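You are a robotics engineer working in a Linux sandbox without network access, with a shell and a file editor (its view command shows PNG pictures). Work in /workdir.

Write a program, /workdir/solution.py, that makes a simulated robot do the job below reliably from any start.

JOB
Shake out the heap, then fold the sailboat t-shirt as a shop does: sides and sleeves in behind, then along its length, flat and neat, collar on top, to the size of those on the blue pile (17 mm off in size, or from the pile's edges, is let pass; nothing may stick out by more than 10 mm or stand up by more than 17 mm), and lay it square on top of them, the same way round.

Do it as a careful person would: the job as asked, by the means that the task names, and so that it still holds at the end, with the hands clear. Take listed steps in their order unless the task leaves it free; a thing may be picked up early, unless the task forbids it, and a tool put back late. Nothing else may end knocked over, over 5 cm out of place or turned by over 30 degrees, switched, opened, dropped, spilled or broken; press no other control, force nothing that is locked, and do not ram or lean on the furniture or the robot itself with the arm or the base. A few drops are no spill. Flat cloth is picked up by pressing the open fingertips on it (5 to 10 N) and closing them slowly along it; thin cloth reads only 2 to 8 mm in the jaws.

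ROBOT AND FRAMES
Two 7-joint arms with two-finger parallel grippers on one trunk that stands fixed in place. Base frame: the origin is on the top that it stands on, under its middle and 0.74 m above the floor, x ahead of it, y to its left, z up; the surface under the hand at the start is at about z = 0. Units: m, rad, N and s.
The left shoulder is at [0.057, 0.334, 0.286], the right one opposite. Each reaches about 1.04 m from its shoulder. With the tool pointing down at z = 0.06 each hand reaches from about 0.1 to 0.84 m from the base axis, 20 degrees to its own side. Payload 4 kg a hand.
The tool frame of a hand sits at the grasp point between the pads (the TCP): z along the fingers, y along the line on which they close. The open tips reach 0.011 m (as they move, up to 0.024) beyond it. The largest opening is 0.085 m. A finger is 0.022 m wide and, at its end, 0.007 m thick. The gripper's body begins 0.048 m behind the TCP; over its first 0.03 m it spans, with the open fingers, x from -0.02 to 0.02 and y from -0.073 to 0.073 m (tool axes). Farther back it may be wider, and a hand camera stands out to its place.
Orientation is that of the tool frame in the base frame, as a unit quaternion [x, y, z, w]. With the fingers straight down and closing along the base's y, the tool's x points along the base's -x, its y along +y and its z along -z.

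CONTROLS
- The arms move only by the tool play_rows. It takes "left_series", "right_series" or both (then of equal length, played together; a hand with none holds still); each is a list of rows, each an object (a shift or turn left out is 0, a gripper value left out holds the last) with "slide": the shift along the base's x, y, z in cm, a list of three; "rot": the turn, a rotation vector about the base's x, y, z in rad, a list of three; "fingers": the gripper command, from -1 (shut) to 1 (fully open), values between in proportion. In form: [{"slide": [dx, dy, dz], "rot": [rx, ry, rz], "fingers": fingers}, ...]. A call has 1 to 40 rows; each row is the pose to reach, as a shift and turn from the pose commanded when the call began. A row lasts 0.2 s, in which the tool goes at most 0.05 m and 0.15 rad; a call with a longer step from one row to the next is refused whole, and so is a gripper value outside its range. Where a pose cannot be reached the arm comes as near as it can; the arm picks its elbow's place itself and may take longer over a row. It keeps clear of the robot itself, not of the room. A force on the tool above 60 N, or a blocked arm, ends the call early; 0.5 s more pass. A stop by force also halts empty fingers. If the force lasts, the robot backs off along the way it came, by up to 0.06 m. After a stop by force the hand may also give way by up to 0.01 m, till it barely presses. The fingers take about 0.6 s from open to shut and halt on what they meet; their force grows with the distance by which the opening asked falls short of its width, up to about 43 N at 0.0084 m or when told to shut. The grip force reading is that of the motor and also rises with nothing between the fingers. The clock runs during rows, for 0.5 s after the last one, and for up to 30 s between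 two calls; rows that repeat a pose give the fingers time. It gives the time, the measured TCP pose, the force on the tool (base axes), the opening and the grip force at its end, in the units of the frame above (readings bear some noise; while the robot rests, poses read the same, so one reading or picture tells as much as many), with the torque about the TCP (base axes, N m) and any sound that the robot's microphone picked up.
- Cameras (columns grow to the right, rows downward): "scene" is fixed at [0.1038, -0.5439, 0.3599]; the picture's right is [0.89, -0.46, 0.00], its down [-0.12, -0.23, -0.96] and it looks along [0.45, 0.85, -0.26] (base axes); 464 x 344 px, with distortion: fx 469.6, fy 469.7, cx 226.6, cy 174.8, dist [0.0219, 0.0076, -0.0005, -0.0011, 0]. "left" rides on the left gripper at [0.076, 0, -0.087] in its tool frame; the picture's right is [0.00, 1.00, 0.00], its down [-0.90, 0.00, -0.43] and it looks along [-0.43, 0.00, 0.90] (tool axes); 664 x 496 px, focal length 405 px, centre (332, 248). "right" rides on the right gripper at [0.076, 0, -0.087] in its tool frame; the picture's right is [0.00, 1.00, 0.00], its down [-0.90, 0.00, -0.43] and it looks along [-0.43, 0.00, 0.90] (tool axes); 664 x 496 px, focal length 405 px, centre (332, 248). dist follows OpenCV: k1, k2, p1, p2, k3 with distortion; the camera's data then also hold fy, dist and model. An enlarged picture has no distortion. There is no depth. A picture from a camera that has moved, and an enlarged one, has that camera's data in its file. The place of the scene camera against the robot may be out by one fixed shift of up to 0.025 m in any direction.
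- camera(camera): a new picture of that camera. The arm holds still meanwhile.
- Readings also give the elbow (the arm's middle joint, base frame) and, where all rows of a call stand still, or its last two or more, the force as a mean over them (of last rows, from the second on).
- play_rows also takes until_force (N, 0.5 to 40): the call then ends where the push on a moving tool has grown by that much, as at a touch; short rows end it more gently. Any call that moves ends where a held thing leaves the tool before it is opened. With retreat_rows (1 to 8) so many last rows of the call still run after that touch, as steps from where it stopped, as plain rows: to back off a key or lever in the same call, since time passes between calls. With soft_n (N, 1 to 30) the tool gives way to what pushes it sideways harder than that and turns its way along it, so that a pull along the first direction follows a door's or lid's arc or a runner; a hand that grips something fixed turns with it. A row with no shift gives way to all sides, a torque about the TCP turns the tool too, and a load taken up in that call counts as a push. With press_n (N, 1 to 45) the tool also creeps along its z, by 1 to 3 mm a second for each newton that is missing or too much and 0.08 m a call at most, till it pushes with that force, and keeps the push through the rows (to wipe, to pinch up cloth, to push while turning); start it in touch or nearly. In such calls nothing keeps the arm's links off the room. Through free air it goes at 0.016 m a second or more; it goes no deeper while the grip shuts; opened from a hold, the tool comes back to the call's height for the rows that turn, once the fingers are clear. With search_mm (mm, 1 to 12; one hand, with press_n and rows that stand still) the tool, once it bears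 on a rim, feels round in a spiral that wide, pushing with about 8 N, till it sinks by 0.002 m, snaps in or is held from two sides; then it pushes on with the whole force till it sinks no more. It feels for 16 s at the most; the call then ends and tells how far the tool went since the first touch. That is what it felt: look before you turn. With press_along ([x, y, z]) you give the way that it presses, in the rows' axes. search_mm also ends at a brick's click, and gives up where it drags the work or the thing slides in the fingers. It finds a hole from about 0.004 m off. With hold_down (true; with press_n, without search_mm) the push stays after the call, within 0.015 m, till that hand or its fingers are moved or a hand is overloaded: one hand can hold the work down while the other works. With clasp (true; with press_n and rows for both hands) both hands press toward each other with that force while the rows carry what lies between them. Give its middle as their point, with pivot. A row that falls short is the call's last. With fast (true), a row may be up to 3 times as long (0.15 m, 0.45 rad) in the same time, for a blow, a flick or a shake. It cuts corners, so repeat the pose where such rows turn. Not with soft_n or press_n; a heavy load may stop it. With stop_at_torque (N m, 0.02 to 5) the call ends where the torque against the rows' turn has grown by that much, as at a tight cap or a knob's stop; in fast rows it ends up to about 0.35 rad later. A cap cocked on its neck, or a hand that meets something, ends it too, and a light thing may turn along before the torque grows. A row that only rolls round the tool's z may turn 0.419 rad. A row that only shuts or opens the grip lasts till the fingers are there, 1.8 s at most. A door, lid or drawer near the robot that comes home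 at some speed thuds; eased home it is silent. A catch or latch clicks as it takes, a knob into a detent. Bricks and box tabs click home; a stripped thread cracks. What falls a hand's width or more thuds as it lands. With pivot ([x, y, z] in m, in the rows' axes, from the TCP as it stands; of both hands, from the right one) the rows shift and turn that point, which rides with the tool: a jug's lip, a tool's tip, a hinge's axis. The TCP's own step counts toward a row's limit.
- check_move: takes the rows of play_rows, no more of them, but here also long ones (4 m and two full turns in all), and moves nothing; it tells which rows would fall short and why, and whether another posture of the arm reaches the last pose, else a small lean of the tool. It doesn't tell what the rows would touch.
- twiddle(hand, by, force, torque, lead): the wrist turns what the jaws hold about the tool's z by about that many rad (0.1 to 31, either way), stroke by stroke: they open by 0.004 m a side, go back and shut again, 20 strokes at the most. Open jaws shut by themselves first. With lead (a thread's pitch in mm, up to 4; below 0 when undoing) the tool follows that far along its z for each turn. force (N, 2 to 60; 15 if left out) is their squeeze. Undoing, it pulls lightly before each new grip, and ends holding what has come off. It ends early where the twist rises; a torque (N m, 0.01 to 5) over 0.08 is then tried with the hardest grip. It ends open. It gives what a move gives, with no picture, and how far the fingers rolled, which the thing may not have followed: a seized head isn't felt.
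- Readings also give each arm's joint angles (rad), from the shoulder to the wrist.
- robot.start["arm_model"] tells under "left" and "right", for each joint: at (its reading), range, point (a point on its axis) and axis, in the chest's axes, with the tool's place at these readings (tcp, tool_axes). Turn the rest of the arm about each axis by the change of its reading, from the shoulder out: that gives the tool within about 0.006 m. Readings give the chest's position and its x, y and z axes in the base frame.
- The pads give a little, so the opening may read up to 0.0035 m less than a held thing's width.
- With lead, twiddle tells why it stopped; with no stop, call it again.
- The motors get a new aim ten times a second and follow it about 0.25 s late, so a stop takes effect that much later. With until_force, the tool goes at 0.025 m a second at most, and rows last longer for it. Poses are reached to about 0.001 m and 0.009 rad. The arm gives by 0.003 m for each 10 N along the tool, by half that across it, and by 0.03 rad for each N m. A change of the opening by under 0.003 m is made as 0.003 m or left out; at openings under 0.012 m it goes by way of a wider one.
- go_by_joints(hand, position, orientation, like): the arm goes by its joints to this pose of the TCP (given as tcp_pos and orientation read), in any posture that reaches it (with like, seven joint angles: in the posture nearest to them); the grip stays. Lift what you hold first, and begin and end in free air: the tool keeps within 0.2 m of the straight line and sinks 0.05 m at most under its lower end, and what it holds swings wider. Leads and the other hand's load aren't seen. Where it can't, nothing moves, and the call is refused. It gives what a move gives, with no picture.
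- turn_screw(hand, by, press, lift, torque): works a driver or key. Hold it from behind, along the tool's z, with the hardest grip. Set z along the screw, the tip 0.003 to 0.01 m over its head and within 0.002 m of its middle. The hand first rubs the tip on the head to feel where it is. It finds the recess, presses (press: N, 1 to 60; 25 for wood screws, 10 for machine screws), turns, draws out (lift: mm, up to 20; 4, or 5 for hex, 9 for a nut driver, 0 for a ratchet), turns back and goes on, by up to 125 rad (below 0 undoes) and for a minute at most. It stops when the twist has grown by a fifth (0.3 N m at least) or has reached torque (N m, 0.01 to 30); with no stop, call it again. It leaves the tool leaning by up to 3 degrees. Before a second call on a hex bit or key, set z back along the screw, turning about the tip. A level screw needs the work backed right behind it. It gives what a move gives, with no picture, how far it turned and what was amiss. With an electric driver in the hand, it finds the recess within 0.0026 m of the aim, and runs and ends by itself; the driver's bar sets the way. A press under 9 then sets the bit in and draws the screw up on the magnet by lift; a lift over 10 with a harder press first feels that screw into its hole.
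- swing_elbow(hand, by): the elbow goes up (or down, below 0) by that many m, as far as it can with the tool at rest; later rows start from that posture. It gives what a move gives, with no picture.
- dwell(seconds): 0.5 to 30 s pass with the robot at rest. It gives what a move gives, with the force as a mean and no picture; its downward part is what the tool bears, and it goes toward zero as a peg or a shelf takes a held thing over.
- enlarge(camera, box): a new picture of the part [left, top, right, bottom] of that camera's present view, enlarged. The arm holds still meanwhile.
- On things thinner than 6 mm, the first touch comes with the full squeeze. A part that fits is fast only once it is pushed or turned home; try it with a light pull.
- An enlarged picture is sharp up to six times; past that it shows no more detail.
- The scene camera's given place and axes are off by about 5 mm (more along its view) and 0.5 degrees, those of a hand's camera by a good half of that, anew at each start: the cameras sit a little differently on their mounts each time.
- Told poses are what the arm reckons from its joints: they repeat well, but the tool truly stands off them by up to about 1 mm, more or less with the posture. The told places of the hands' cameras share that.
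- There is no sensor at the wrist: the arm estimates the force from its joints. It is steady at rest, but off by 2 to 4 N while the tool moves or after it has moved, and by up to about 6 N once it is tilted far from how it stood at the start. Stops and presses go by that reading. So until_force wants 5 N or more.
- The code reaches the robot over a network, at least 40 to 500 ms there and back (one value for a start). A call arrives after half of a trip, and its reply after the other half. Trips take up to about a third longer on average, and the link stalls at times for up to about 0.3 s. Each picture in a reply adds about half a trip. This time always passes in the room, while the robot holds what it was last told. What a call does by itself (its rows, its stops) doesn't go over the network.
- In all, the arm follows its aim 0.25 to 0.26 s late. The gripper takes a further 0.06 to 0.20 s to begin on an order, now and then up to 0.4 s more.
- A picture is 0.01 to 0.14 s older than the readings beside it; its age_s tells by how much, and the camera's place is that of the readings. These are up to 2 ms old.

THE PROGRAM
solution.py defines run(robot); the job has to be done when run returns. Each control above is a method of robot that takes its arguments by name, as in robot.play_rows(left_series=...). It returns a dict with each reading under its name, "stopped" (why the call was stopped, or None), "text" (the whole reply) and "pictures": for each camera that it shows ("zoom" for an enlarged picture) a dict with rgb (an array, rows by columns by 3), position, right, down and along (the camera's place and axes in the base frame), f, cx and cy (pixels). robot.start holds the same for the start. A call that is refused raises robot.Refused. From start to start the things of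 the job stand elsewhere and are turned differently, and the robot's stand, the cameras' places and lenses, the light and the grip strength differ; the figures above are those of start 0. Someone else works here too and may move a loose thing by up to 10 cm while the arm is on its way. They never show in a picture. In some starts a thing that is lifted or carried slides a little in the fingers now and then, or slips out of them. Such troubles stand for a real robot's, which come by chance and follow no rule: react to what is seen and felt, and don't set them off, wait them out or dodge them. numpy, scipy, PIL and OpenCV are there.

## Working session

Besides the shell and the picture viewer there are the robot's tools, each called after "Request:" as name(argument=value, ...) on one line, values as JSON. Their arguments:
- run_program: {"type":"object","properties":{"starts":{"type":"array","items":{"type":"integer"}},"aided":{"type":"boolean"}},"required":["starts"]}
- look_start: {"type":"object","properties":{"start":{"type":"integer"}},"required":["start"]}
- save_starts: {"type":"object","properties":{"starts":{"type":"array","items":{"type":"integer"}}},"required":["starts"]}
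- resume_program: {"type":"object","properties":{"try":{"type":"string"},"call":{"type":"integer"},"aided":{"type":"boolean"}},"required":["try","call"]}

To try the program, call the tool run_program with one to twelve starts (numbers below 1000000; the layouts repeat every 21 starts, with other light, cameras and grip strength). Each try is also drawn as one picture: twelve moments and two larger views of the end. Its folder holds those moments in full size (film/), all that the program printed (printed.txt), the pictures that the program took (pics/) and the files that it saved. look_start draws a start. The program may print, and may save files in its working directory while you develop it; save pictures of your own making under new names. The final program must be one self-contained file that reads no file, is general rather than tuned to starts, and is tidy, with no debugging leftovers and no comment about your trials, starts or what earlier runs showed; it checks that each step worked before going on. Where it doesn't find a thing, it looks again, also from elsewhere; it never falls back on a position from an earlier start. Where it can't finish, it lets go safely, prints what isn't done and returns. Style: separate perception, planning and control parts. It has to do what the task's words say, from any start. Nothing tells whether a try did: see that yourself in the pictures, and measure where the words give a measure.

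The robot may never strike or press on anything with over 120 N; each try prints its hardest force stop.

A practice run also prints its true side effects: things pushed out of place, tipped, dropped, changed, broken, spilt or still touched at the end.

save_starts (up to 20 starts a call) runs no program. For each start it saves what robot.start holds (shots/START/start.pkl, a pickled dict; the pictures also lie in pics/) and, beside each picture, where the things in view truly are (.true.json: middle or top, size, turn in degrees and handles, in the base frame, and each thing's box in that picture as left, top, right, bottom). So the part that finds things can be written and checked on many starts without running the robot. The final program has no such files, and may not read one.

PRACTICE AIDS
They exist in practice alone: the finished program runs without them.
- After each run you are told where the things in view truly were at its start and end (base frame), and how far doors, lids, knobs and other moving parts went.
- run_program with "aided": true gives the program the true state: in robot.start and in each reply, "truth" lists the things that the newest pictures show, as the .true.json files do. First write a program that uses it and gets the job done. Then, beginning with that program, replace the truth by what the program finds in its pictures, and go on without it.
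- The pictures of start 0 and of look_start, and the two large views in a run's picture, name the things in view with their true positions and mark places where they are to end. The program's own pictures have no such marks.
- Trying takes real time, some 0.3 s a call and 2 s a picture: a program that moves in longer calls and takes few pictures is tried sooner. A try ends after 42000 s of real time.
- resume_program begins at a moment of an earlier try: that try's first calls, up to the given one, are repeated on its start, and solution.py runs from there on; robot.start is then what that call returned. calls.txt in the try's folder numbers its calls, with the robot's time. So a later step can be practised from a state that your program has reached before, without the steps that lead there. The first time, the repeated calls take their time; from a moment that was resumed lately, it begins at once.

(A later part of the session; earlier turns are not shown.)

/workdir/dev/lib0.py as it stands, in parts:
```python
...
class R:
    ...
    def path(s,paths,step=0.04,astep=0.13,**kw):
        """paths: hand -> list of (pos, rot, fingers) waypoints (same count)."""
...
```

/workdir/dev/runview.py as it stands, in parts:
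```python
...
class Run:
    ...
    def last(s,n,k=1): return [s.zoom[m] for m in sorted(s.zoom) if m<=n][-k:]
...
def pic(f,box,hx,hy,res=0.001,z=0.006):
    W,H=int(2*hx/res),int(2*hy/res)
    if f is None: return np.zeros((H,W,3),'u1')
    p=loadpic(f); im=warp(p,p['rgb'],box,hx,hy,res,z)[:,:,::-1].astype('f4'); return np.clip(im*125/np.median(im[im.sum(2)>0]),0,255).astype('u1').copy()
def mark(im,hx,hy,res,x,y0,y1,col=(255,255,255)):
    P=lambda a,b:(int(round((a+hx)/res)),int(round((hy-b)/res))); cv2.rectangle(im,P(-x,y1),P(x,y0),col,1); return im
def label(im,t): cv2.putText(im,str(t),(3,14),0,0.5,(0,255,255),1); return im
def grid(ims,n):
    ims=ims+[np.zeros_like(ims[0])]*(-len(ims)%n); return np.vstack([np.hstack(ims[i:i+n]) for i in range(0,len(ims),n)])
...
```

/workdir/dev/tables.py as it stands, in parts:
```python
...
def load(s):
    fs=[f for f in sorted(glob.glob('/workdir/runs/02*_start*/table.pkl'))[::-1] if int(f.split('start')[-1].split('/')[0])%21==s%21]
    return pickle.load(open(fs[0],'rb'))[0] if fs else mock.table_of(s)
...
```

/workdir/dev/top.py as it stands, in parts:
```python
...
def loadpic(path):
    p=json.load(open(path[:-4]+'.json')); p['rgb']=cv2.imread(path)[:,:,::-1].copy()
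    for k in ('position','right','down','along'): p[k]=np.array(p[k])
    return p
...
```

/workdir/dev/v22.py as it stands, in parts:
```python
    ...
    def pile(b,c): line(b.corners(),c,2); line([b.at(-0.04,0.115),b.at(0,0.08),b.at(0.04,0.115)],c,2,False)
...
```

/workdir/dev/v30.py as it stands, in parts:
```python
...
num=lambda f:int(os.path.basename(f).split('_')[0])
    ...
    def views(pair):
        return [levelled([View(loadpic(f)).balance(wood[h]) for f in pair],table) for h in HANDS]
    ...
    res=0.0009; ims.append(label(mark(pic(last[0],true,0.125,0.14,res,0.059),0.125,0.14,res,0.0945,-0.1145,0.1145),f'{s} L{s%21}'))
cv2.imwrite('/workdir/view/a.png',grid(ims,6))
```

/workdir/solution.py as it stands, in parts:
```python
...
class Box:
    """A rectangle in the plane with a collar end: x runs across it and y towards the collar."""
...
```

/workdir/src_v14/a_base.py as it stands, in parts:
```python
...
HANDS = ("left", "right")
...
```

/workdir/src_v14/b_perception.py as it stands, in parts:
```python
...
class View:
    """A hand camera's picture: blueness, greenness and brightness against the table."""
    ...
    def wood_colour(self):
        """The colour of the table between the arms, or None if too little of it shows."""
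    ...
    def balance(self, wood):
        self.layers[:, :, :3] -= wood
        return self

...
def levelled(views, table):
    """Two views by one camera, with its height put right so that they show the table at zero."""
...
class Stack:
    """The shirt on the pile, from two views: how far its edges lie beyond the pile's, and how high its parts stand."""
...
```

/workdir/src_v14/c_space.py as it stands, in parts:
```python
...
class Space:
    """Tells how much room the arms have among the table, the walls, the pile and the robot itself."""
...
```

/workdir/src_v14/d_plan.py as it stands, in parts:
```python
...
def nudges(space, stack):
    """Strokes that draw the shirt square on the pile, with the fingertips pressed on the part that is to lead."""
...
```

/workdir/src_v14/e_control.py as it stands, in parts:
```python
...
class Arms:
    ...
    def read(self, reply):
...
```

View /workdir/view/a.png

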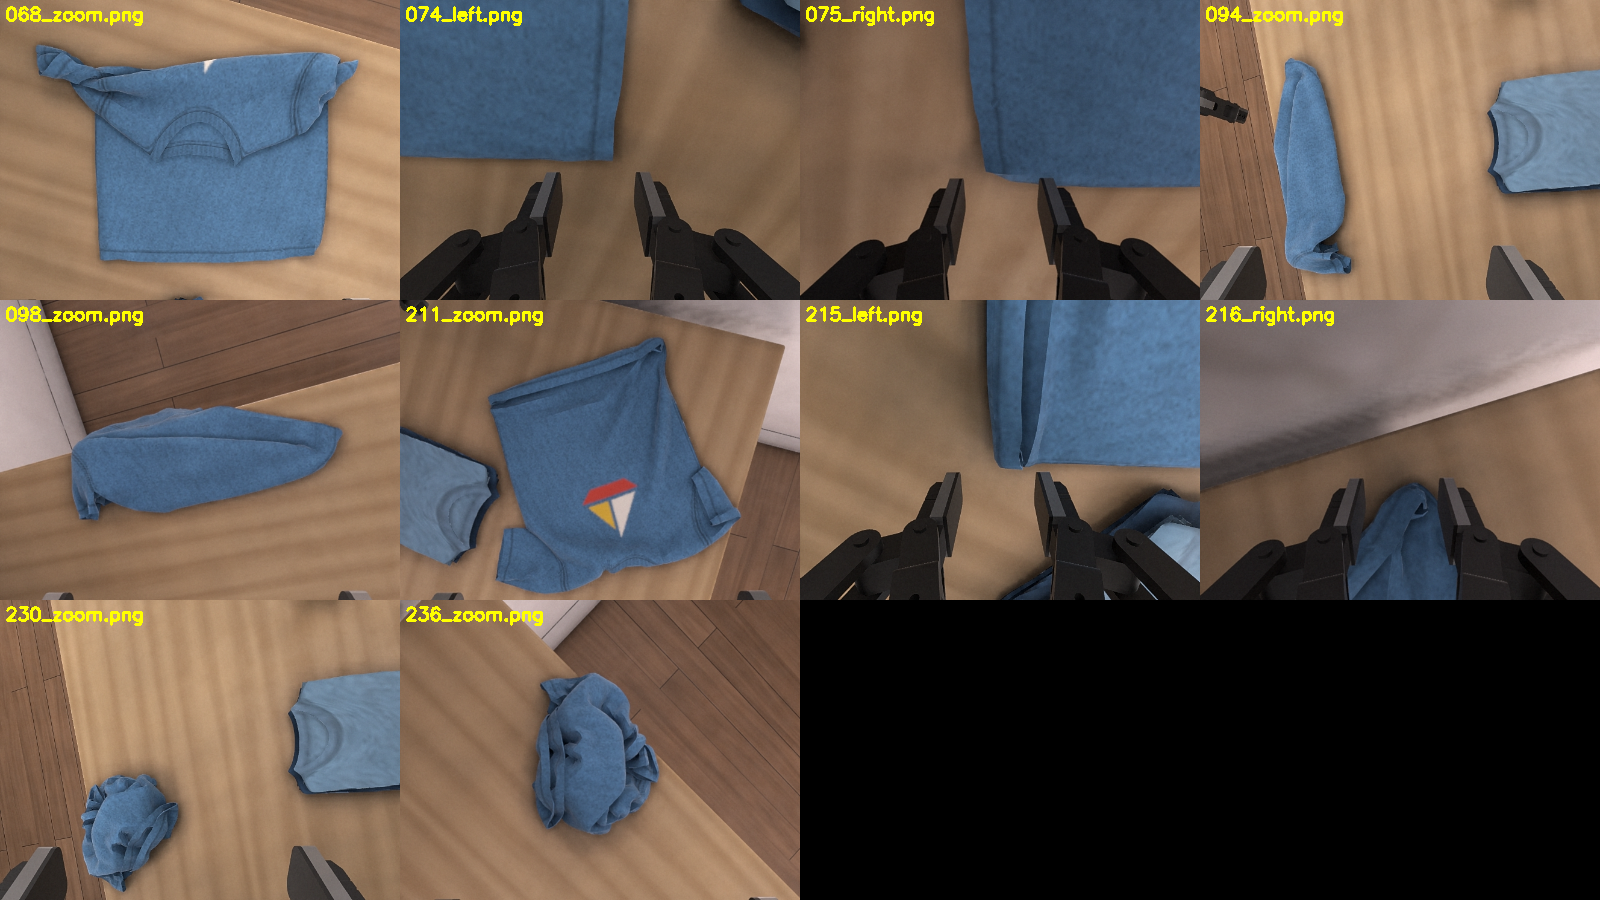

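Request:
run_program(starts=[552,553,554,555,556,557,558,559,560])

```text
start 552: the program ran to its end; ended at 700 s after 363 calls; force stops 0; side effects: none; picture: runs/029_start552/film.png
truly, at the start (base frame, m): sailboat t-shirt middle [0.361, -0.025, 0.032], its own corners (two of the hem, then the upper outer ends) [[0.441, -0.026, 0.001], [0.368, -0.029, 0.001], [0.319, 0.077, 0.001], [0.411, -0.106, 0.001]], the middle of its top edge [0.279, 0.003, 0.005], 20% lying open; folded t-shirt middle [0.257, 0.268, 0.031], turned 177.0 degrees; folded t-shirt middle [0.257, 0.258, 0.01], turned 174.0 degrees
truly, at the end (base frame, m): sailboat t-shirt middle [0.259, 0.285, 0.053], its own corners (two of the hem, then the upper outer ends) [[0.284, 0.218, 0.05], [0.241, 0.215, 0.055], [0.223, 0.258, 0.056], [0.313, 0.248, 0.05]], the middle of its top edge [0.229, 0.172, 0.043], 30% lying open; folded t-shirt middle [0.257, 0.269, 0.031], turned 177.0 degrees; folded t-shirt middle [0.257, 0.259, 0.01], turned 174.0 degrees
Backing off: a move ended early (stopped in row 2 (left hand): the arm was blocked (arm near the other arm); the commanded pose is now the measured one).
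The shirt lies folded on the pile.

start 553: the program ran to its end; ended at 295 s after 183 calls; force stops 0; side effects: none; picture: runs/029_start553/film.png
truly, at the start (base frame, m): sailboat t-shirt middle [0.598, -0.029, 0.032], its own corners (two of the hem, then the upper outer ends) [[0.677, -0.038, 0.001], [0.605, -0.033, 0.001], [0.566, 0.077, 0.001], [0.64, -0.114, 0.001]], the middle of its top edge [0.52, 0.008, 0.005], 21% lying open; folded t-shirt middle [0.345, 0.228, 0.031], turned 158.0 degrees; folded t-shirt middle [0.35, 0.219, 0.01], turned 155.0 degrees
truly, at the end (base frame, m): sailboat t-shirt middle [0.346, 0.24, 0.054], its own corners (two of the hem, then the upper outer ends) [[0.339, 0.16, 0.052], [0.301, 0.171, 0.051], [0.293, 0.239, 0.05], [0.373, 0.222, 0.05]], the middle of its top edge [0.295, 0.131, 0.043], 28% lying open; folded t-shirt middle [0.345, 0.228, 0.031], turned 158.0 degrees; folded t-shirt middle [0.35, 0.219, 0.01], turned 155.0 degrees
The shirt lies folded on the pile.

start 554: the program ran to its end; ended at 297 s after 176 calls; force stops 0; side effects: none; picture: runs/029_start554/film.png
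truly, at the start (base frame, m): sailboat t-shirt middle [0.635, -0.042, 0.032], its own corners (two of the hem, then the upper outer ends) [[0.71, -0.067, 0.001], [0.64, -0.047, 0.001], [0.626, 0.069, 0.001], [0.657, -0.133, 0.001]], the middle of its top edge [0.566, 0.011, 0.005], 21% lying open; folded t-shirt middle [0.487, 0.206, 0.031], turned -179.0 degrees; folded t-shirt middle [0.491, 0.196, 0.01], turned 178.0 degrees
truly, at the end (base frame, m): sailboat t-shirt middle [0.488, 0.221, 0.055], its own corners (two of the hem, then the upper outer ends) [[0.523, 0.147, 0.055], [0.49, 0.148, 0.057], [0.439, 0.188, 0.057], [0.554, 0.207, 0.058]], the middle of its top edge [0.485, 0.098, 0.043], 28% lying open; folded t-shirt middle [0.487, 0.206, 0.031], turned -179.0 degrees; folded t-shirt middle [0.491, 0.196, 0.01], turned 178.0 degrees
The shirt lies folded on the pile.

start 555: the program ran to its end; ended at 428 s after 241 calls; force stops 0; side effects: none; picture: runs/029_start555/film.png
truly, at the start (base frame, m): sailboat t-shirt middle [0.536, -0.044, 0.032], its own corners (two of the hem, then the upper outer ends) [[0.613, -0.027, 0.001], [0.543, -0.046, 0.001], [0.471, 0.046, 0.001], [0.602, -0.111, 0.001]], the middle of its top edge [0.449, -0.034, 0.005], 20% lying open; folded t-shirt middle [0.375, 0.197, 0.031], turned 176.0 degrees; folded t-shirt middle [0.374, 0.187, 0.01], turned 174.0 degrees
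truly, at the end (base frame, m): sailboat t-shirt middle [0.367, 0.229, 0.054], its own corners (two of the hem, then the upper outer ends) [[0.372, 0.146, 0.051], [0.328, 0.157, 0.051], [0.345, 0.217, 0.057], [0.427, 0.22, 0.056]], the middle of its top edge [0.368, 0.107, 0.043], 28% lying open; folded t-shirt middle [0.366, 0.21, 0.031], turned 178.0 degrees; folded t-shirt middle [0.369, 0.207, 0.01], turned 176.0 degrees
Not done: the shirt is on the pile, but it is not square on the pile.

start 556: the program ran to its end; ended at 454 s after 270 calls; force stops 0; side effects: none; picture: runs/029_start556/film.png
truly, at the start (base frame, m): sailboat t-shirt middle [0.381, -0.313, 0.032], its own corners (two of the hem, then the upper outer ends) [[0.445, -0.36, 0.001], [0.384, -0.32, 0.001], [0.406, -0.205, 0.001], [0.375, -0.407, 0.001]], the middle of its top edge [0.331, -0.242, 0.005], 20% lying open; folded t-shirt middle [0.535, -0.015, 0.031], turned 131.0 degrees; folded t-shirt middle [0.528, -0.021, 0.01], turned 128.0 degrees
truly, at the end (base frame, m): sailboat t-shirt middle [0.542, 0.001, 0.054], its own corners (two of the hem, then the upper outer ends) [[0.475, -0.067, 0.056], [0.457, -0.043, 0.052], [0.524, 0.016, 0.054], [0.635, -0.003, 0.052]], the middle of its top edge [0.46, -0.087, 0.044], 27% lying open
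The shirt lies folded on the pile.

start 557: the program ran to its end; ended at 345 s after 202 calls; force stops 0; side effects: none; picture: runs/029_start557/film.png
truly, at the start (base frame, m): sailboat t-shirt middle [0.464, -0.034, 0.032], its own corners (two of the hem, then the upper outer ends) [[0.544, -0.034, 0.001], [0.471, -0.038, 0.001], [0.421, 0.067, 0.001], [0.515, -0.114, 0.001]], the middle of its top edge [0.382, -0.007, 0.005], 21% lying open; folded t-shirt middle [0.314, 0.26, 0.031], turned -173.0 degrees; folded t-shirt middle [0.324, 0.249, 0.01], turned -175.0 degrees
truly, at the end (base frame, m): sailboat t-shirt middle [0.315, 0.272, 0.055], its own corners (two of the hem, then the upper outer ends) [[0.346, 0.196, 0.051], [0.3, 0.189, 0.051], [0.298, 0.264, 0.061], [0.367, 0.267, 0.05]], the middle of its top edge [0.327, 0.154, 0.043], 27% lying open; folded t-shirt middle [0.314, 0.26, 0.031], turned -173.0 degrees; folded t-shirt middle [0.324, 0.249, 0.01], turned -175.0 degrees
The shirt lies folded on the pile.

start 558: the program ran to its end; ended at 335 s after 202 calls; force stops 0; side effects: none; picture: runs/029_start558/film.png
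truly, at the start (base frame, m): sailboat t-shirt middle [0.646, -0.05, 0.032], its own corners (two of the hem, then the upper outer ends) [[0.725, -0.05, 0.001], [0.652, -0.054, 0.001], [0.601, 0.051, 0.001], [0.696, -0.13, 0.001]], the middle of its top edge [0.563, -0.023, 0.005], 21% lying open; folded t-shirt middle [0.521, 0.256, 0.031], turned -174.0 degrees; folded t-shirt middle [0.529, 0.244, 0.01], turned -177.0 degrees
truly, at the end (base frame, m): sailboat t-shirt middle [0.517, 0.266, 0.055], its own corners (two of the hem, then the upper outer ends) [[0.558, 0.182, 0.051], [0.522, 0.182, 0.057], [0.471, 0.244, 0.056], [0.593, 0.269, 0.054]], the middle of its top edge [0.501, 0.15, 0.043], 27% lying open; folded t-shirt middle [0.521, 0.256, 0.031], turned -174.0 degrees; folded t-shirt middle [0.529, 0.244, 0.01], turned -177.0 degrees
The shirt lies folded on the pile.

start 559: the program ran to its end; ended at 359 s after 223 calls; force stops 0; side effects: none; picture: runs/029_start559/film.png
truly, at the start (base frame, m): sailboat t-shirt middle [0.507, -0.057, 0.032], its own corners (two of the hem, then the upper outer ends) [[0.586, -0.067, 0.001], [0.513, -0.061, 0.001], [0.478, 0.05, 0.001], [0.546, -0.143, 0.001]], the middle of its top edge [0.429, -0.018, 0.005], 21% lying open; folded t-shirt middle [0.292, 0.247, 0.031], turned -165.0 degrees; folded t-shirt middle [0.304, 0.237, 0.01], turned -168.0 degrees
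truly, at the end (base frame, m): sailboat t-shirt middle [0.284, 0.263, 0.055], its own corners (two of the hem, then the upper outer ends) [[0.297, 0.2, 0.053], [0.269, 0.194, 0.052], [0.258, 0.23, 0.06], [0.312, 0.256, 0.057]], the middle of its top edge [0.326, 0.149, 0.043], 29% lying open; folded t-shirt middle [0.292, 0.247, 0.031], turned -165.0 degrees; folded t-shirt middle [0.304, 0.237, 0.01], turned -168.0 degrees
The shirt lies folded on the pile.

start 560: the program ran to its end; ended at 705 s after 377 calls; force stops 0; side effects: none; picture: runs/029_start560/film.png
truly, at the start (base frame, m): sailboat t-shirt middle [0.5, -0.03, 0.032], its own corners (two of the hem, then the upper outer ends) [[0.577, -0.01, 0.001], [0.507, -0.032, 0.001], [0.432, 0.057, 0.001], [0.569, -0.094, 0.001]], the middle of its top edge [0.413, -0.024, 0.005], 20% lying open; folded t-shirt middle [0.246, 0.138, 0.031], turned -152.0 degrees; folded t-shirt middle [0.25, 0.132, 0.01], turned -155.0 degrees
truly, at the end (base frame, m): sailboat t-shirt middle [0.236, 0.164, 0.053], its own corners (two of the hem, then the upper outer ends) [[0.287, 0.117, 0.051], [0.261, 0.092, 0.048], [0.24, 0.144, 0.047], [0.249, 0.153, 0.047]], the middle of its top edge [0.296, 0.052, 0.043], 32% lying open; folded t-shirt middle [0.247, 0.144, 0.01], turned -154.0 degrees
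Starting again: a side is not folded in.
Not done: the shirt is on the pile, but it is not the size of the pile.
```

```bash
cd /workdir; for d in runs/029_*; do [ -d keep/$(basename $d) ] || cp -al $d keep/; done; cmp solution.py dev/sol.py && echo same; for d in runs/02[89]_*; do echo -n "$(basename $d | cut -c10-) $(stat -c %y $d/film.png | cut -c12-16) | "; done; echo; cd dev; timeout 300 ./py v30.py 029
```

```text
same
540 00:00 | 541 00:00 | 542 00:00 | 543 00:00 | 544 00:00 | 545 00:00 | 546 00:00 | 547 00:00 | 548 00:00 | 549 00:00 | 550 00:00 | 551 00:00 | 552 00:00 | 553 00:00 | 554 00:00 | 555 00:00 | 556 00:00 | 557 00:00 | 558 00:00 | 559 00:00 | 560 00:00 | 
552 L6 pile pic 314 [0.189 0.23  0.038] stack pic 401 of 406 edges [11  0 -3  6] size [11  3] top 0.066 rise 8 skew -2.5
553 L7 pile pic 160 [0.193 0.231 0.039] stack pic 209 of 213 edges [-1  0 -9 -2] size [ -1 -11] top 0.063 rise 9 skew 1.0
554 L8 pile pic 172 [0.19 0.23 0.04] stack pic 202 of 206 edges [-8  5  6  2] size [-3  8] top 0.067 rise 6 skew 2.1
555 L9 pile pic 175 [0.19 0.23 0.04] stack pic 257 of 274 edges [  2   1 -17   5] size [  3 -11] top 0.070 rise 7 skew -1.6
556 L10 pile pic 223 [0.191 0.233 0.039] stack pic 288 of 302 edges [ 3  3  4 -5] size [ 7 -1] top 0.067 rise 10 skew -1.8Traceback (most recent call last):
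  File "/workdir/dev/v30.py", line 19, in <module>
    st=max((Stack(V,table,pile) for V in views(last)),key=lambda q:(q.cloth.whole,q.cloth.area))
  File "/workdir/dev/v30.py", line 19, in <genexpr>
    st=max((Stack(V,table,pile) for V in views(last)),key=lambda q:(q.cloth.whole,q.cloth.area))
            ~~~~~^^^^^^^^^^^^^^
  File "/workdir/dev/sol.py", line 605, in __init__
    raise Failure("the shirt was not seen on the pile")
sol.Failure: the shirt was not seen on the pile
```

View /workdir/view/a.png

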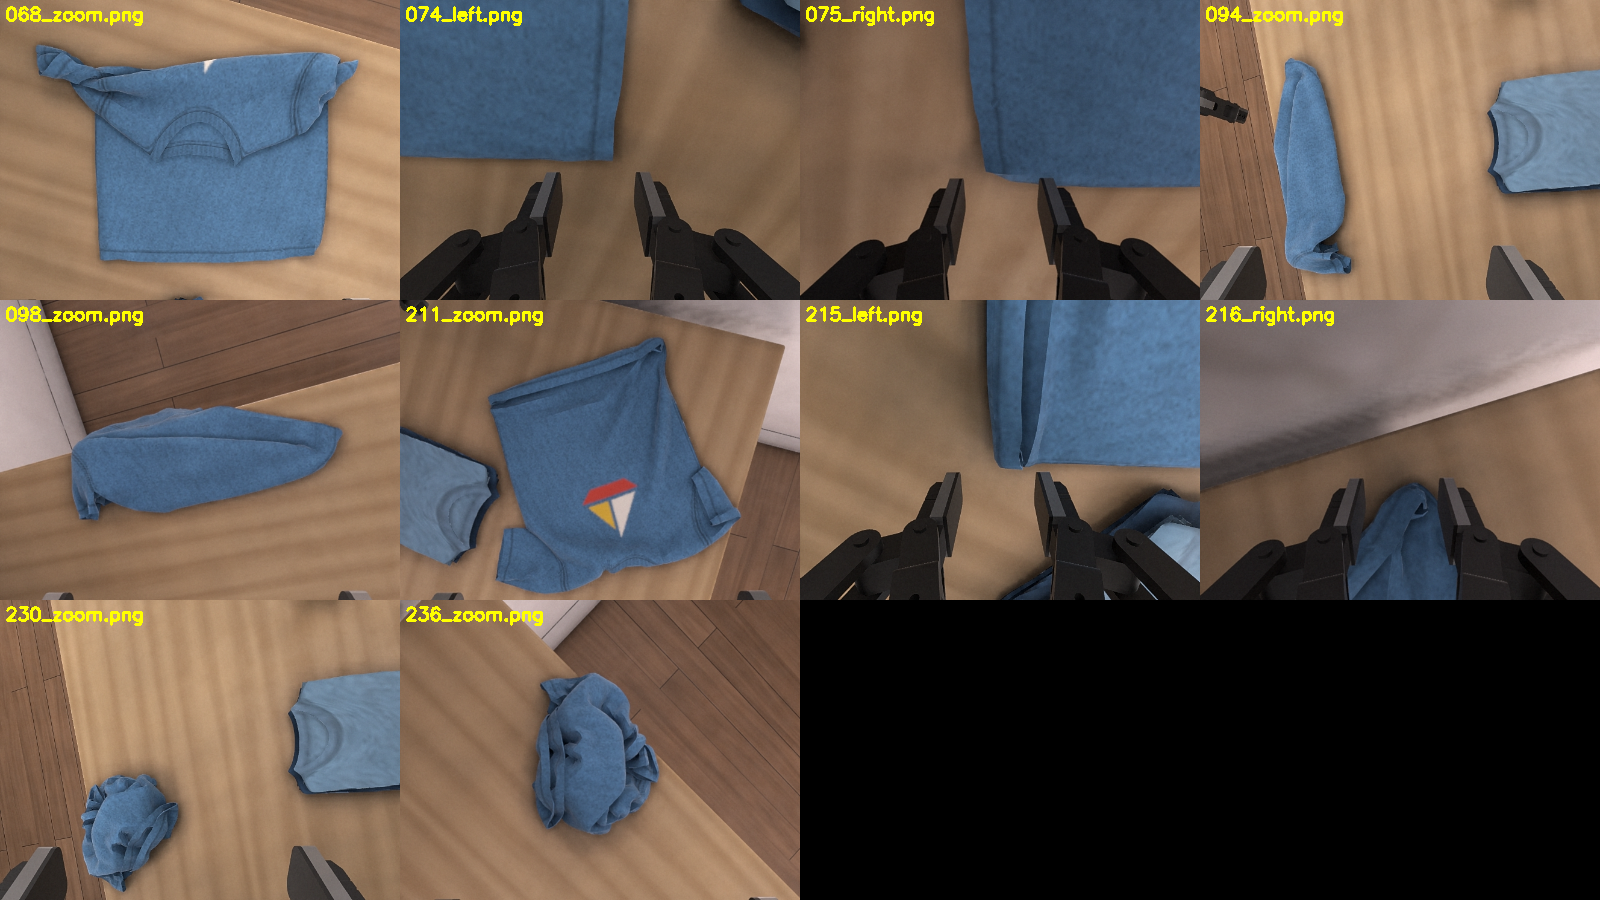

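```bash
cd /workdir/dev; python3 - <<'E'
s=open('v30.py').read()
s=s.replace("    st=max((Stack(V,table,pile) for V in views(last)),key=lambda q:(q.cloth.whole,q.cloth.area))\n",
"""    found=[]
    for V in views(last):
        with contextlib.suppress(Failure): found.append(Stack(V,table,pile))
    if not found: print(s,'no stack',num(pair[0]),num(last[0]),num(Z[-1]),pile.centre); continue
    st=max(found,key=lambda q:(q.cloth.whole,q.cloth.area))
""").replace("grid(ims,6)","grid(ims,5)")
open('v30.py','w').write(s)
E
timeout 200 ./py v30.py 029
```

```text
552 L6 pile pic 314 [0.189 0.23  0.038] stack pic 401 of 406 edges [11  0 -3  6] size [11  3] top 0.066 rise 8 skew -2.5
553 L7 pile pic 160 [0.193 0.231 0.039] stack pic 209 of 213 edges [-1  0 -9 -2] size [ -1 -11] top 0.063 rise 9 skew 1.0
554 L8 pile pic 172 [0.19 0.23 0.04] stack pic 202 of 206 edges [-8  5  6  2] size [-3  8] top 0.067 rise 6 skew 2.1
555 L9 pile pic 175 [0.19 0.23 0.04] stack pic 257 of 274 edges [  2   1 -17   5] size [  3 -11] top 0.070 rise 7 skew -1.6
556 L10 pile pic 223 [0.191 0.233 0.039] stack pic 288 of 302 edges [ 3  3  4 -5] size [ 7 -1] top 0.067 rise 10 skew -1.8
557 L11 pile pic 174 [0.192 0.23  0.039] stack pic 228 of 233 edges [-3  2 -2 -3] size [-1 -4] top 0.066 rise 8 skew 4.0
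558 L12 pile pic 165 [0.191 0.231 0.038] stack pic 229 of 233 edges [ 8 -5 -6 -3] size [ 4 -8] top 0.067 rise 12 skew 0.7
559 L13 pile pic 181 [0.191 0.231 0.04 ] stack pic 251 of 255 edges [ 3  1 -7 11] size [4 4] top 0.067 rise 11 skew 2.0
560 L14 pile pic 330 [0.192 0.229 0.035] stack pic 398 of 417 edges [11 11  7  5] size [22 12] top 0.063 rise 10 skew -0.1
```

View /workdir/view/a.png

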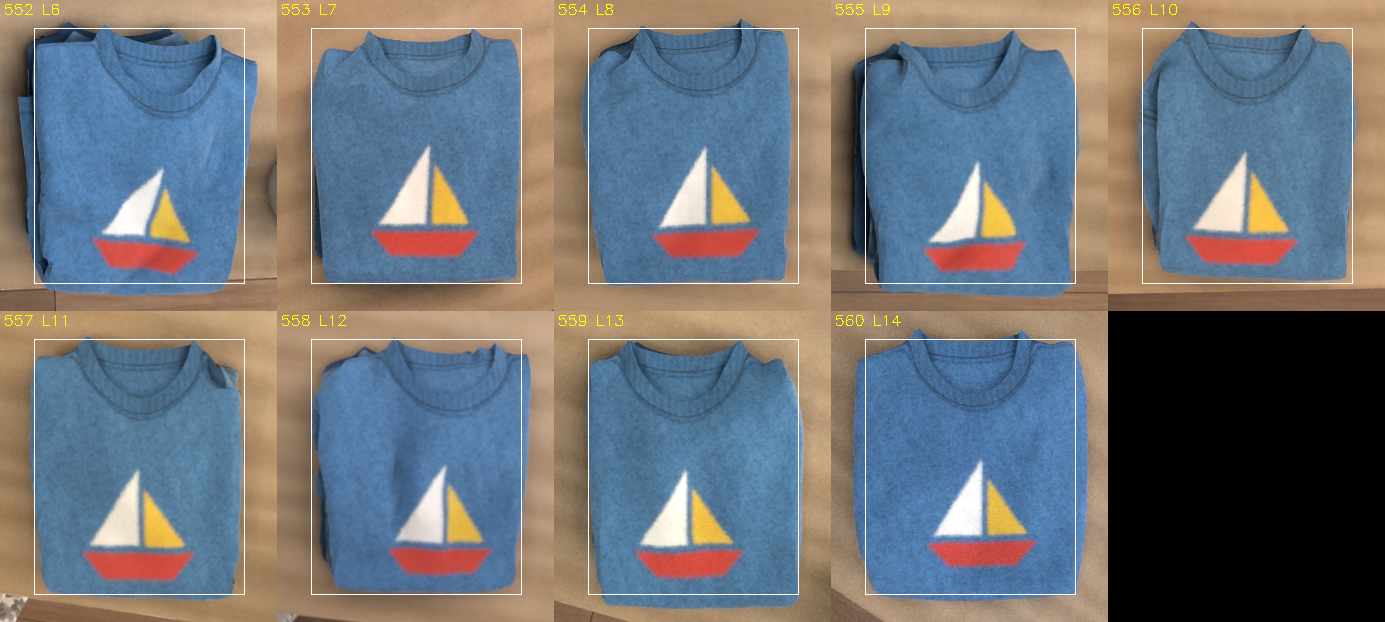

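Request:
save_starts(starts=[0])

```text
shots/0: start.pkl, pics/000_scene.true.json, pics/000_right.true.json, pics/000_left.true.json
```

```bash
cd /workdir; python3 - <<'E'
import cv2,glob,os,numpy as np
n=lambda f:int(os.path.basename(f).split('_')[0])
rows=[]
for s,a,b in ((555,-12,-1),(560,6,-4),(552,4,-1)):
    z=sorted(glob.glob(f'runs/029_start{s}/pics/*zoom.png'),key=n)[a:b]
    ims=[]
    for f in z:
        im=cv2.resize(cv2.imread(f),(240,180)); cv2.putText(im,f'{s} {n(f)}',(3,14),0,0.5,(0,255,255),1); ims.append(im)
    rows+=ims+[ims[0]*0]*(-len(ims)%8)
cv2.imwrite('view/a.png',np.vstack([np.hstack(rows[i:i+8]) for i in range(0,len(rows),8)]))
E
tail -75 runs/029_start555/calls.txt | awk '{printf "%s:%s:%s ", $1,$2,substr($4,1,3)}'; cd dev; cat > t70.py <<'E'
import sys,glob,os,tables
from runview import *
num=lambda f:int(os.path.basename(f).split('_')[0])
s=int(sys.argv[1]); d=f'/workdir/runs/029_start{s}'; table=tables.load(s%21)
fs=sorted(glob.glob(d+'/pics/*.png'),key=num); Z=[f for f in fs if 'zoom' in f]
wood={h:View(loadpic([f for f in fs if h in os.path.basename(f) and num(f)>0][0])).wood_colour() for h in HANDS}
views=lambda pair:[levelled([View(loadpic(f)).balance(wood[h]) for f in pair],table) for h in HANDS]
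pairs=[(a,b) for a,b in zip(Z,Z[1:]) if num(b)-num(a)<=8 and 0.08<np.linalg.norm(loadpic(a)['position']-loadpic(b)['position'])<0.14]
pp=[p for p in pairs if num(p[0])==int(sys.argv[2])][0]; pile=[p for p in map(fit_pile,views(pp)) if p][0]
for p in pairs:
    if num(p[0])>num(pp[0]):
        with contextlib.suppress(Failure):
            st=Stack(views(p)[0],table,pile); print(s,num(p[0]),np.round(st.overhang*1000),round(st.skew,2),round(st.rise.max(),3))
sp=Space(); sp.table=table; sp.pile=pile
print(pile.centre,pile.up,[(round(c,1),list(m)) for c,m in nudges(sp,st)])
E
echo; timeout 100 ./py t70.py 555 175 & timeout 100 ./py t70.py 552 314; wait
```

```text
167:321.7:pla 168:324.9:pla 169:326.5:pla 170:326.7:che 171:335.1:pla 172:337.5:pla 173:338.0:che 174:343.0:pla 175:343.1:che 176:346.0:pla 177:347.3:dwe 178:347.5:enl 179:347.8:che 180:349.8:pla 181:351.0:dwe 182:351.2:enl 183:353.1:che 184:356.4:pla 185:356.6:che 186:356.7:che 187:358.0:pla 188:360.9:pla 189:361.1:che 190:362.9:pla 191:363.5:che 192:366.5:pla 193:367.7:dwe 194:367.9:enl 195:368.2:che 196:369.5:pla 197:370.7:dwe 198:370.9:enl 199:372.8:che 200:376.1:pla 201:376.3:che 202:376.5:che 203:377.9:pla 204:380.6:pla 205:380.8:che 206:381.9:pla 207:382.4:che 208:385.1:pla 209:386.3:dwe 210:386.5:enl 211:386.9:che 212:388.9:pla 213:390.1:dwe 214:390.3:enl 215:392.1:che 216:396.5:pla 217:396.7:che 218:397.7:pla 219:399.0:pla 220:399.2:che 221:400.4:pla 222:400.8:che 223:402.8:pla 224:404.0:dwe 225:404.2:enl 226:404.6:che 227:406.0:pla 228:407.2:dwe 229:407.4:enl 230:409.2:che 231:410.1:pla 232:410.4:che 233:414.0:pla 234:414.2:che 235:414.4:che 236:419.9:pla 237:420.6:che 238:425.1:pla 239:426.3:swi 240:427.5:dwe 241:427.6:enl 
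555 207 [ 11.  -8. -25.   7.] -0.05 0.012
555 224 [-2.  4. 12. -7.] -0.04 0.012
555 241 [ 2.  2. -4.  5.] -0.03 0.011
555 257 [  2.   0. -17.   5.] -0.03 0.007
[0.37897437 0.30499966] [ 3.32862681e-04 -9.99999945e-01] [(0.0, ['right']), (np.float64(0.4), ['left']), (1.2, ['left']), (1.2, ['right']), (np.float64(1.8), ['left']), (2.4, ['left']), (2.4, ['right']), (np.float64(2.6), ['left']), (4.0, ['left']), (np.float64(17.5), ['right'])]
552 346 [-8. 13.  6. -6.] 0.04 0.01
552 366 [12.  0. -2. -5.] -0.03 0.009
552 385 [ 2. 14.  3. -7.] 0.01 0.007
552 401 [11. -0. -4.  5.] -0.04 0.008
[0.25940759 0.26933115] [-0.04347128 -0.99905468] [(0.0, ['right']), (1.2, ['right']), (1.2, ['right']), (np.float64(2.3), ['left']), (2.4, ['left']), (2.4, ['right']), (np.float64(3.0), ['left']), (np.float64(12.9), ['right'])]
```

View /workdir/view/a.png

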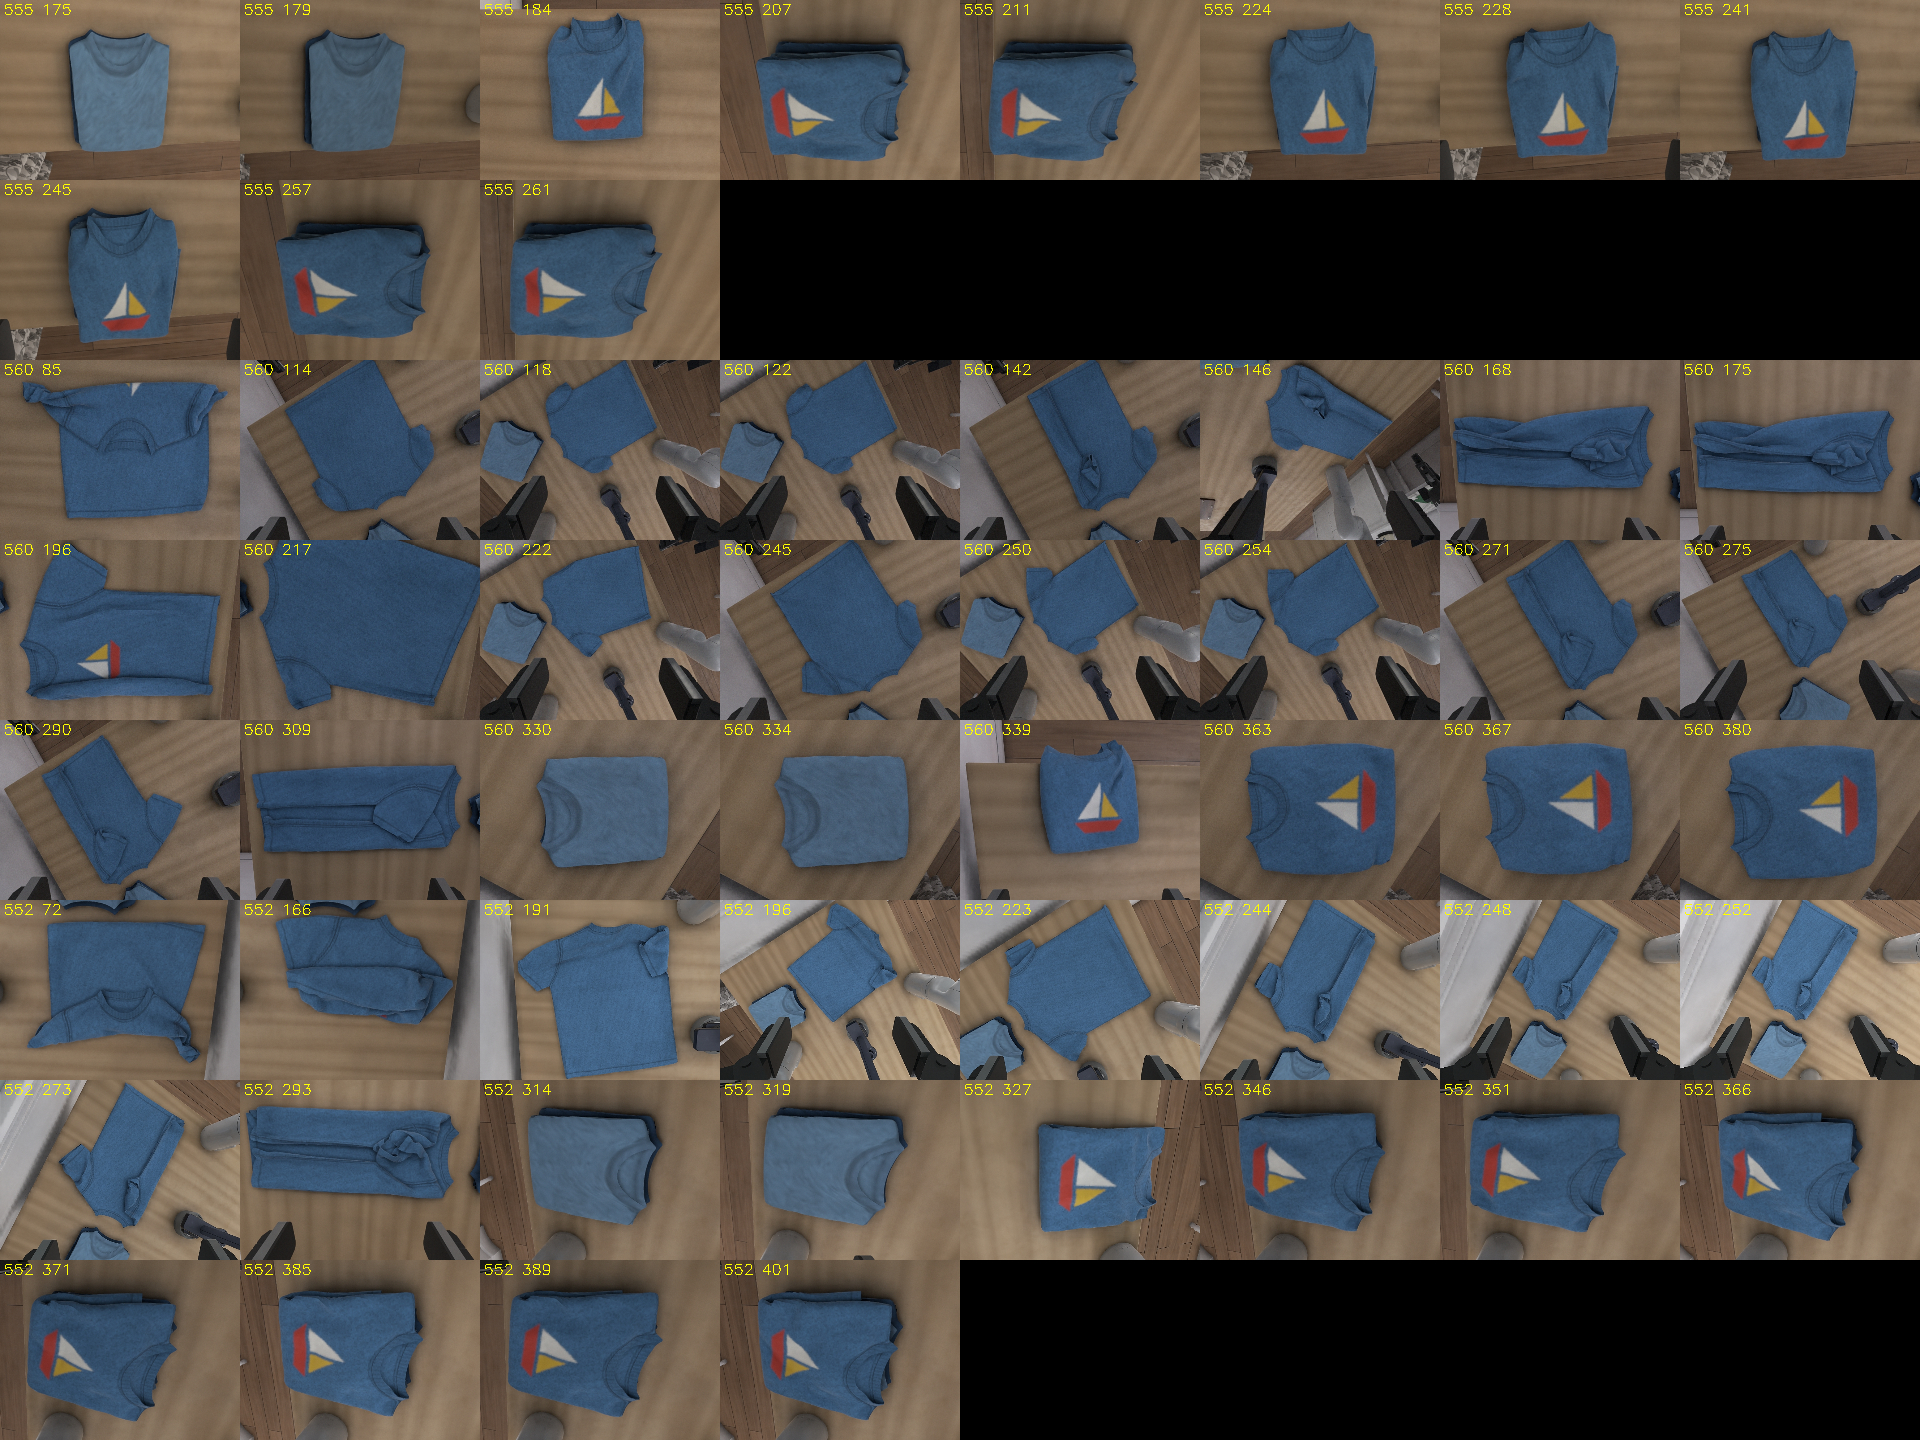

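```bash
cd /workdir; cmp solution.py runs/029_start560/solution.py && echo unchanged; pgrep -fc "t70|v30"
```

```text
unchanged
0
```

Request:
run_program(starts=[561,562,563,564,565])

```text
start 561: the program ran to its end; ended at 393 s after 248 calls; force stops 0; side effects: none; picture: runs/031_start561/film.png
truly, at the start (base frame, m): sailboat t-shirt middle [0.644, -0.038, 0.032], its own corners (two of the hem, then the upper outer ends) [[0.723, -0.032, 0.001], [0.651, -0.042, 0.001], [0.592, 0.059, 0.001], [0.701, -0.114, 0.001]], the middle of its top edge [0.56, -0.018, 0.005], 20% lying open; folded t-shirt middle [0.441, 0.162, 0.031], turned -169.0 degrees; folded t-shirt middle [0.453, 0.151, 0.01], turned -172.0 degrees
truly, at the end (base frame, m): sailboat t-shirt middle [0.426, 0.192, 0.054], its own corners (two of the hem, then the upper outer ends) [[0.462, 0.119, 0.051], [0.42, 0.109, 0.049], [0.432, 0.172, 0.06], [0.479, 0.194, 0.051]], the middle of its top edge [0.466, 0.08, 0.043], 29% lying open
The shirt lies folded on the pile.

start 562: the program ran to its end; ended at 484 s after 295 calls; force stops 0; side effects: none; picture: runs/031_start562/film.png
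truly, at the start (base frame, m): sailboat t-shirt middle [0.382, -0.281, 0.032], its own corners (two of the hem, then the upper outer ends) [[0.454, -0.314, 0.001], [0.386, -0.287, 0.001], [0.385, -0.171, 0.001], [0.394, -0.375, 0.001]], the middle of its top edge [0.319, -0.221, 0.005], 21% lying open; folded t-shirt middle [0.496, 0.022, 0.031], turned 144.0 degrees; folded t-shirt middle [0.496, 0.006, 0.01], turned 142.0 degrees
truly, at the end (base frame, m): sailboat t-shirt middle [0.503, 0.042, 0.054], its own corners (two of the hem, then the upper outer ends) [[0.476, -0.035, 0.051], [0.444, -0.017, 0.051], [0.471, 0.023, 0.051], [0.58, -0.008, 0.051]], the middle of its top edge [0.436, -0.059, 0.044], 28% lying open; folded t-shirt middle [0.497, 0.035, 0.031], turned 148.0 degrees; folded t-shirt middle [0.496, 0.028, 0.01], turned 147.0 degrees
The shirt lies folded on the pile.

start 563: the program ran to its end; ended at 463 s after 257 calls; force stops 0; side effects: none; picture: runs/031_start563/film.png
truly, at the start (base frame, m): sailboat t-shirt middle [0.275, -0.418, 0.032], its own corners (two of the hem, then the upper outer ends) [[0.276, -0.497, 0.001], [0.271, -0.424, 0.001], [0.375, -0.372, 0.001], [0.196, -0.47, 0.001]], the middle of its top edge [0.301, -0.335, 0.005], 21% lying open; folded t-shirt middle [0.571, -0.204, 0.031], turned 97.0 degrees; folded t-shirt middle [0.56, -0.213, 0.01], turned 94.0 degrees
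truly, at the end (base frame, m): sailboat t-shirt middle [0.587, -0.203, 0.055], its own corners (two of the hem, then the upper outer ends) [[0.501, -0.221, 0.053], [0.499, -0.189, 0.052], [0.568, -0.196, 0.046], [0.611, -0.208, 0.062]], the middle of its top edge [0.469, -0.218, 0.043], 29% lying open
The shirt lies folded on the pile.

start 564: the program ran to its end; ended at 427 s after 248 calls; force stops 0; side effects: none; picture: runs/031_start564/film.png
truly, at the start (base frame, m): sailboat t-shirt middle [0.62, -0.055, 0.032], its own corners (two of the hem, then the upper outer ends) [[0.699, -0.048, 0.001], [0.627, -0.059, 0.001], [0.567, 0.041, 0.001], [0.678, -0.13, 0.001]], the middle of its top edge [0.536, -0.036, 0.005], 21% lying open; folded t-shirt middle [0.437, 0.267, 0.031], turned 176.0 degrees; folded t-shirt middle [0.436, 0.257, 0.01], turned 173.0 degrees
truly, at the end (base frame, m): sailboat t-shirt middle [0.436, 0.291, 0.055], its own corners (two of the hem, then the upper outer ends) [[0.441, 0.209, 0.053], [0.421, 0.213, 0.053], [0.441, 0.292, 0.058], [0.464, 0.269, 0.058]], the middle of its top edge [0.421, 0.171, 0.043], 28% lying open; folded t-shirt middle [0.437, 0.267, 0.031], turned 176.0 degrees
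The shirt lies folded on the pile.

start 565: the program ran to its end; ended at 382 s after 221 calls; force stops 0; side effects: none; picture: runs/031_start565/film.png
truly, at the start (base frame, m): sailboat t-shirt middle [0.478, 0.224, 0.032], its own corners (two of the hem, then the upper outer ends) [[0.535, 0.278, 0.001], [0.485, 0.226, 0.001], [0.376, 0.268, 0.001], [0.569, 0.2, 0.001]], the middle of its top edge [0.399, 0.188, 0.005], 21% lying open; folded t-shirt middle [0.21, 0.199, 0.031], turned -144.0 degrees; folded t-shirt middle [0.214, 0.19, 0.01], turned -147.0 degrees
truly, at the end (base frame, m): sailboat t-shirt middle [0.198, 0.211, 0.055], its own corners (two of the hem, then the upper outer ends) [[0.268, 0.162, 0.05], [0.222, 0.138, 0.053], [0.185, 0.19, 0.061], [0.236, 0.231, 0.05]], the middle of its top edge [0.269, 0.116, 0.043], 28% lying open; folded t-shirt middle [0.209, 0.199, 0.031], turned -144.0 degrees; folded t-shirt middle [0.214, 0.19, 0.01], turned -147.0 degrees
The shirt lies folded on the pile.
```

```bash
cd /workdir; cmp solution.py runs/031_start565/solution.py && echo unchanged; cat runs/031_*/printed.txt | sort | uniq -c; cd dev; timeout 200 ./py v30.py 031; cat > v32.py <<'E'
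import glob,os
from runview import *
num=lambda f:int(os.path.basename(f).split('_')[0])
Z=lambda s:sorted(glob.glob(f'/workdir/runs/0[23]*_start{s}/pics/*zoom.png'),key=num)
B=lambda x,y,t:Box(np.array([x,y]),np.radians(t+90),0.189,0.229)
true={555:B(.366,.210,178),556:B(.535,-.006,135),557:B(.314,.26,-173),558:B(.521,.256,-174),559:B(.292,.247,-165),561:B(.428,.178,-169),562:B(.497,.035,148),563:B(.571,-.204,97),564:B(.437,.267,176),565:B(.209,.199,-144)}
ims=[]
for s,b in true.items():
    res=0.0007; im=mark(pic(Z(s)[-1],b,0.125,0.14,res,0.054),0.125,0.14,res,0.0945,-0.1145,0.1145)
    mark(im,0.125,0.14,res,0.1045,-0.1245,0.1245,(0,255,255)); ims.append(label(im,s))
cv2.imwrite('/workdir/view/b.png',grid(ims,5))
E
timeout 100 ./py v32.py
```

```text
unchanged
      5 The shirt lies folded on the pile.
561 L15 pile pic 186 [0.192 0.231 0.037] stack pic 254 of 279 edges [-2  5 -4  4] size [3 0] top 0.065 rise 7 skew -0.1
562 L16 pile pic 234 [0.191 0.23  0.038] stack pic 300 of 330 edges [-3  6  4 -5] size [ 3 -1] top 0.071 rise 7 skew 2.2
563 L17 pile pic 209 [0.193 0.23  0.038] stack pic 289 of 294 edges [10  6  1  0] size [15  1] top 0.063 rise 8 skew 1.8
564 L18 pile pic 211 [0.191 0.23  0.038] stack pic 281 of 285 edges [ 7 -2 -7  7] size [5 0] top 0.067 rise 11 skew -2.8
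565 L19 pile pic 185 [0.192 0.232 0.036] stack pic 250 of 254 edges [10  2 -2  8] size [12  6] top 0.071 rise 9 skew 2.0
```

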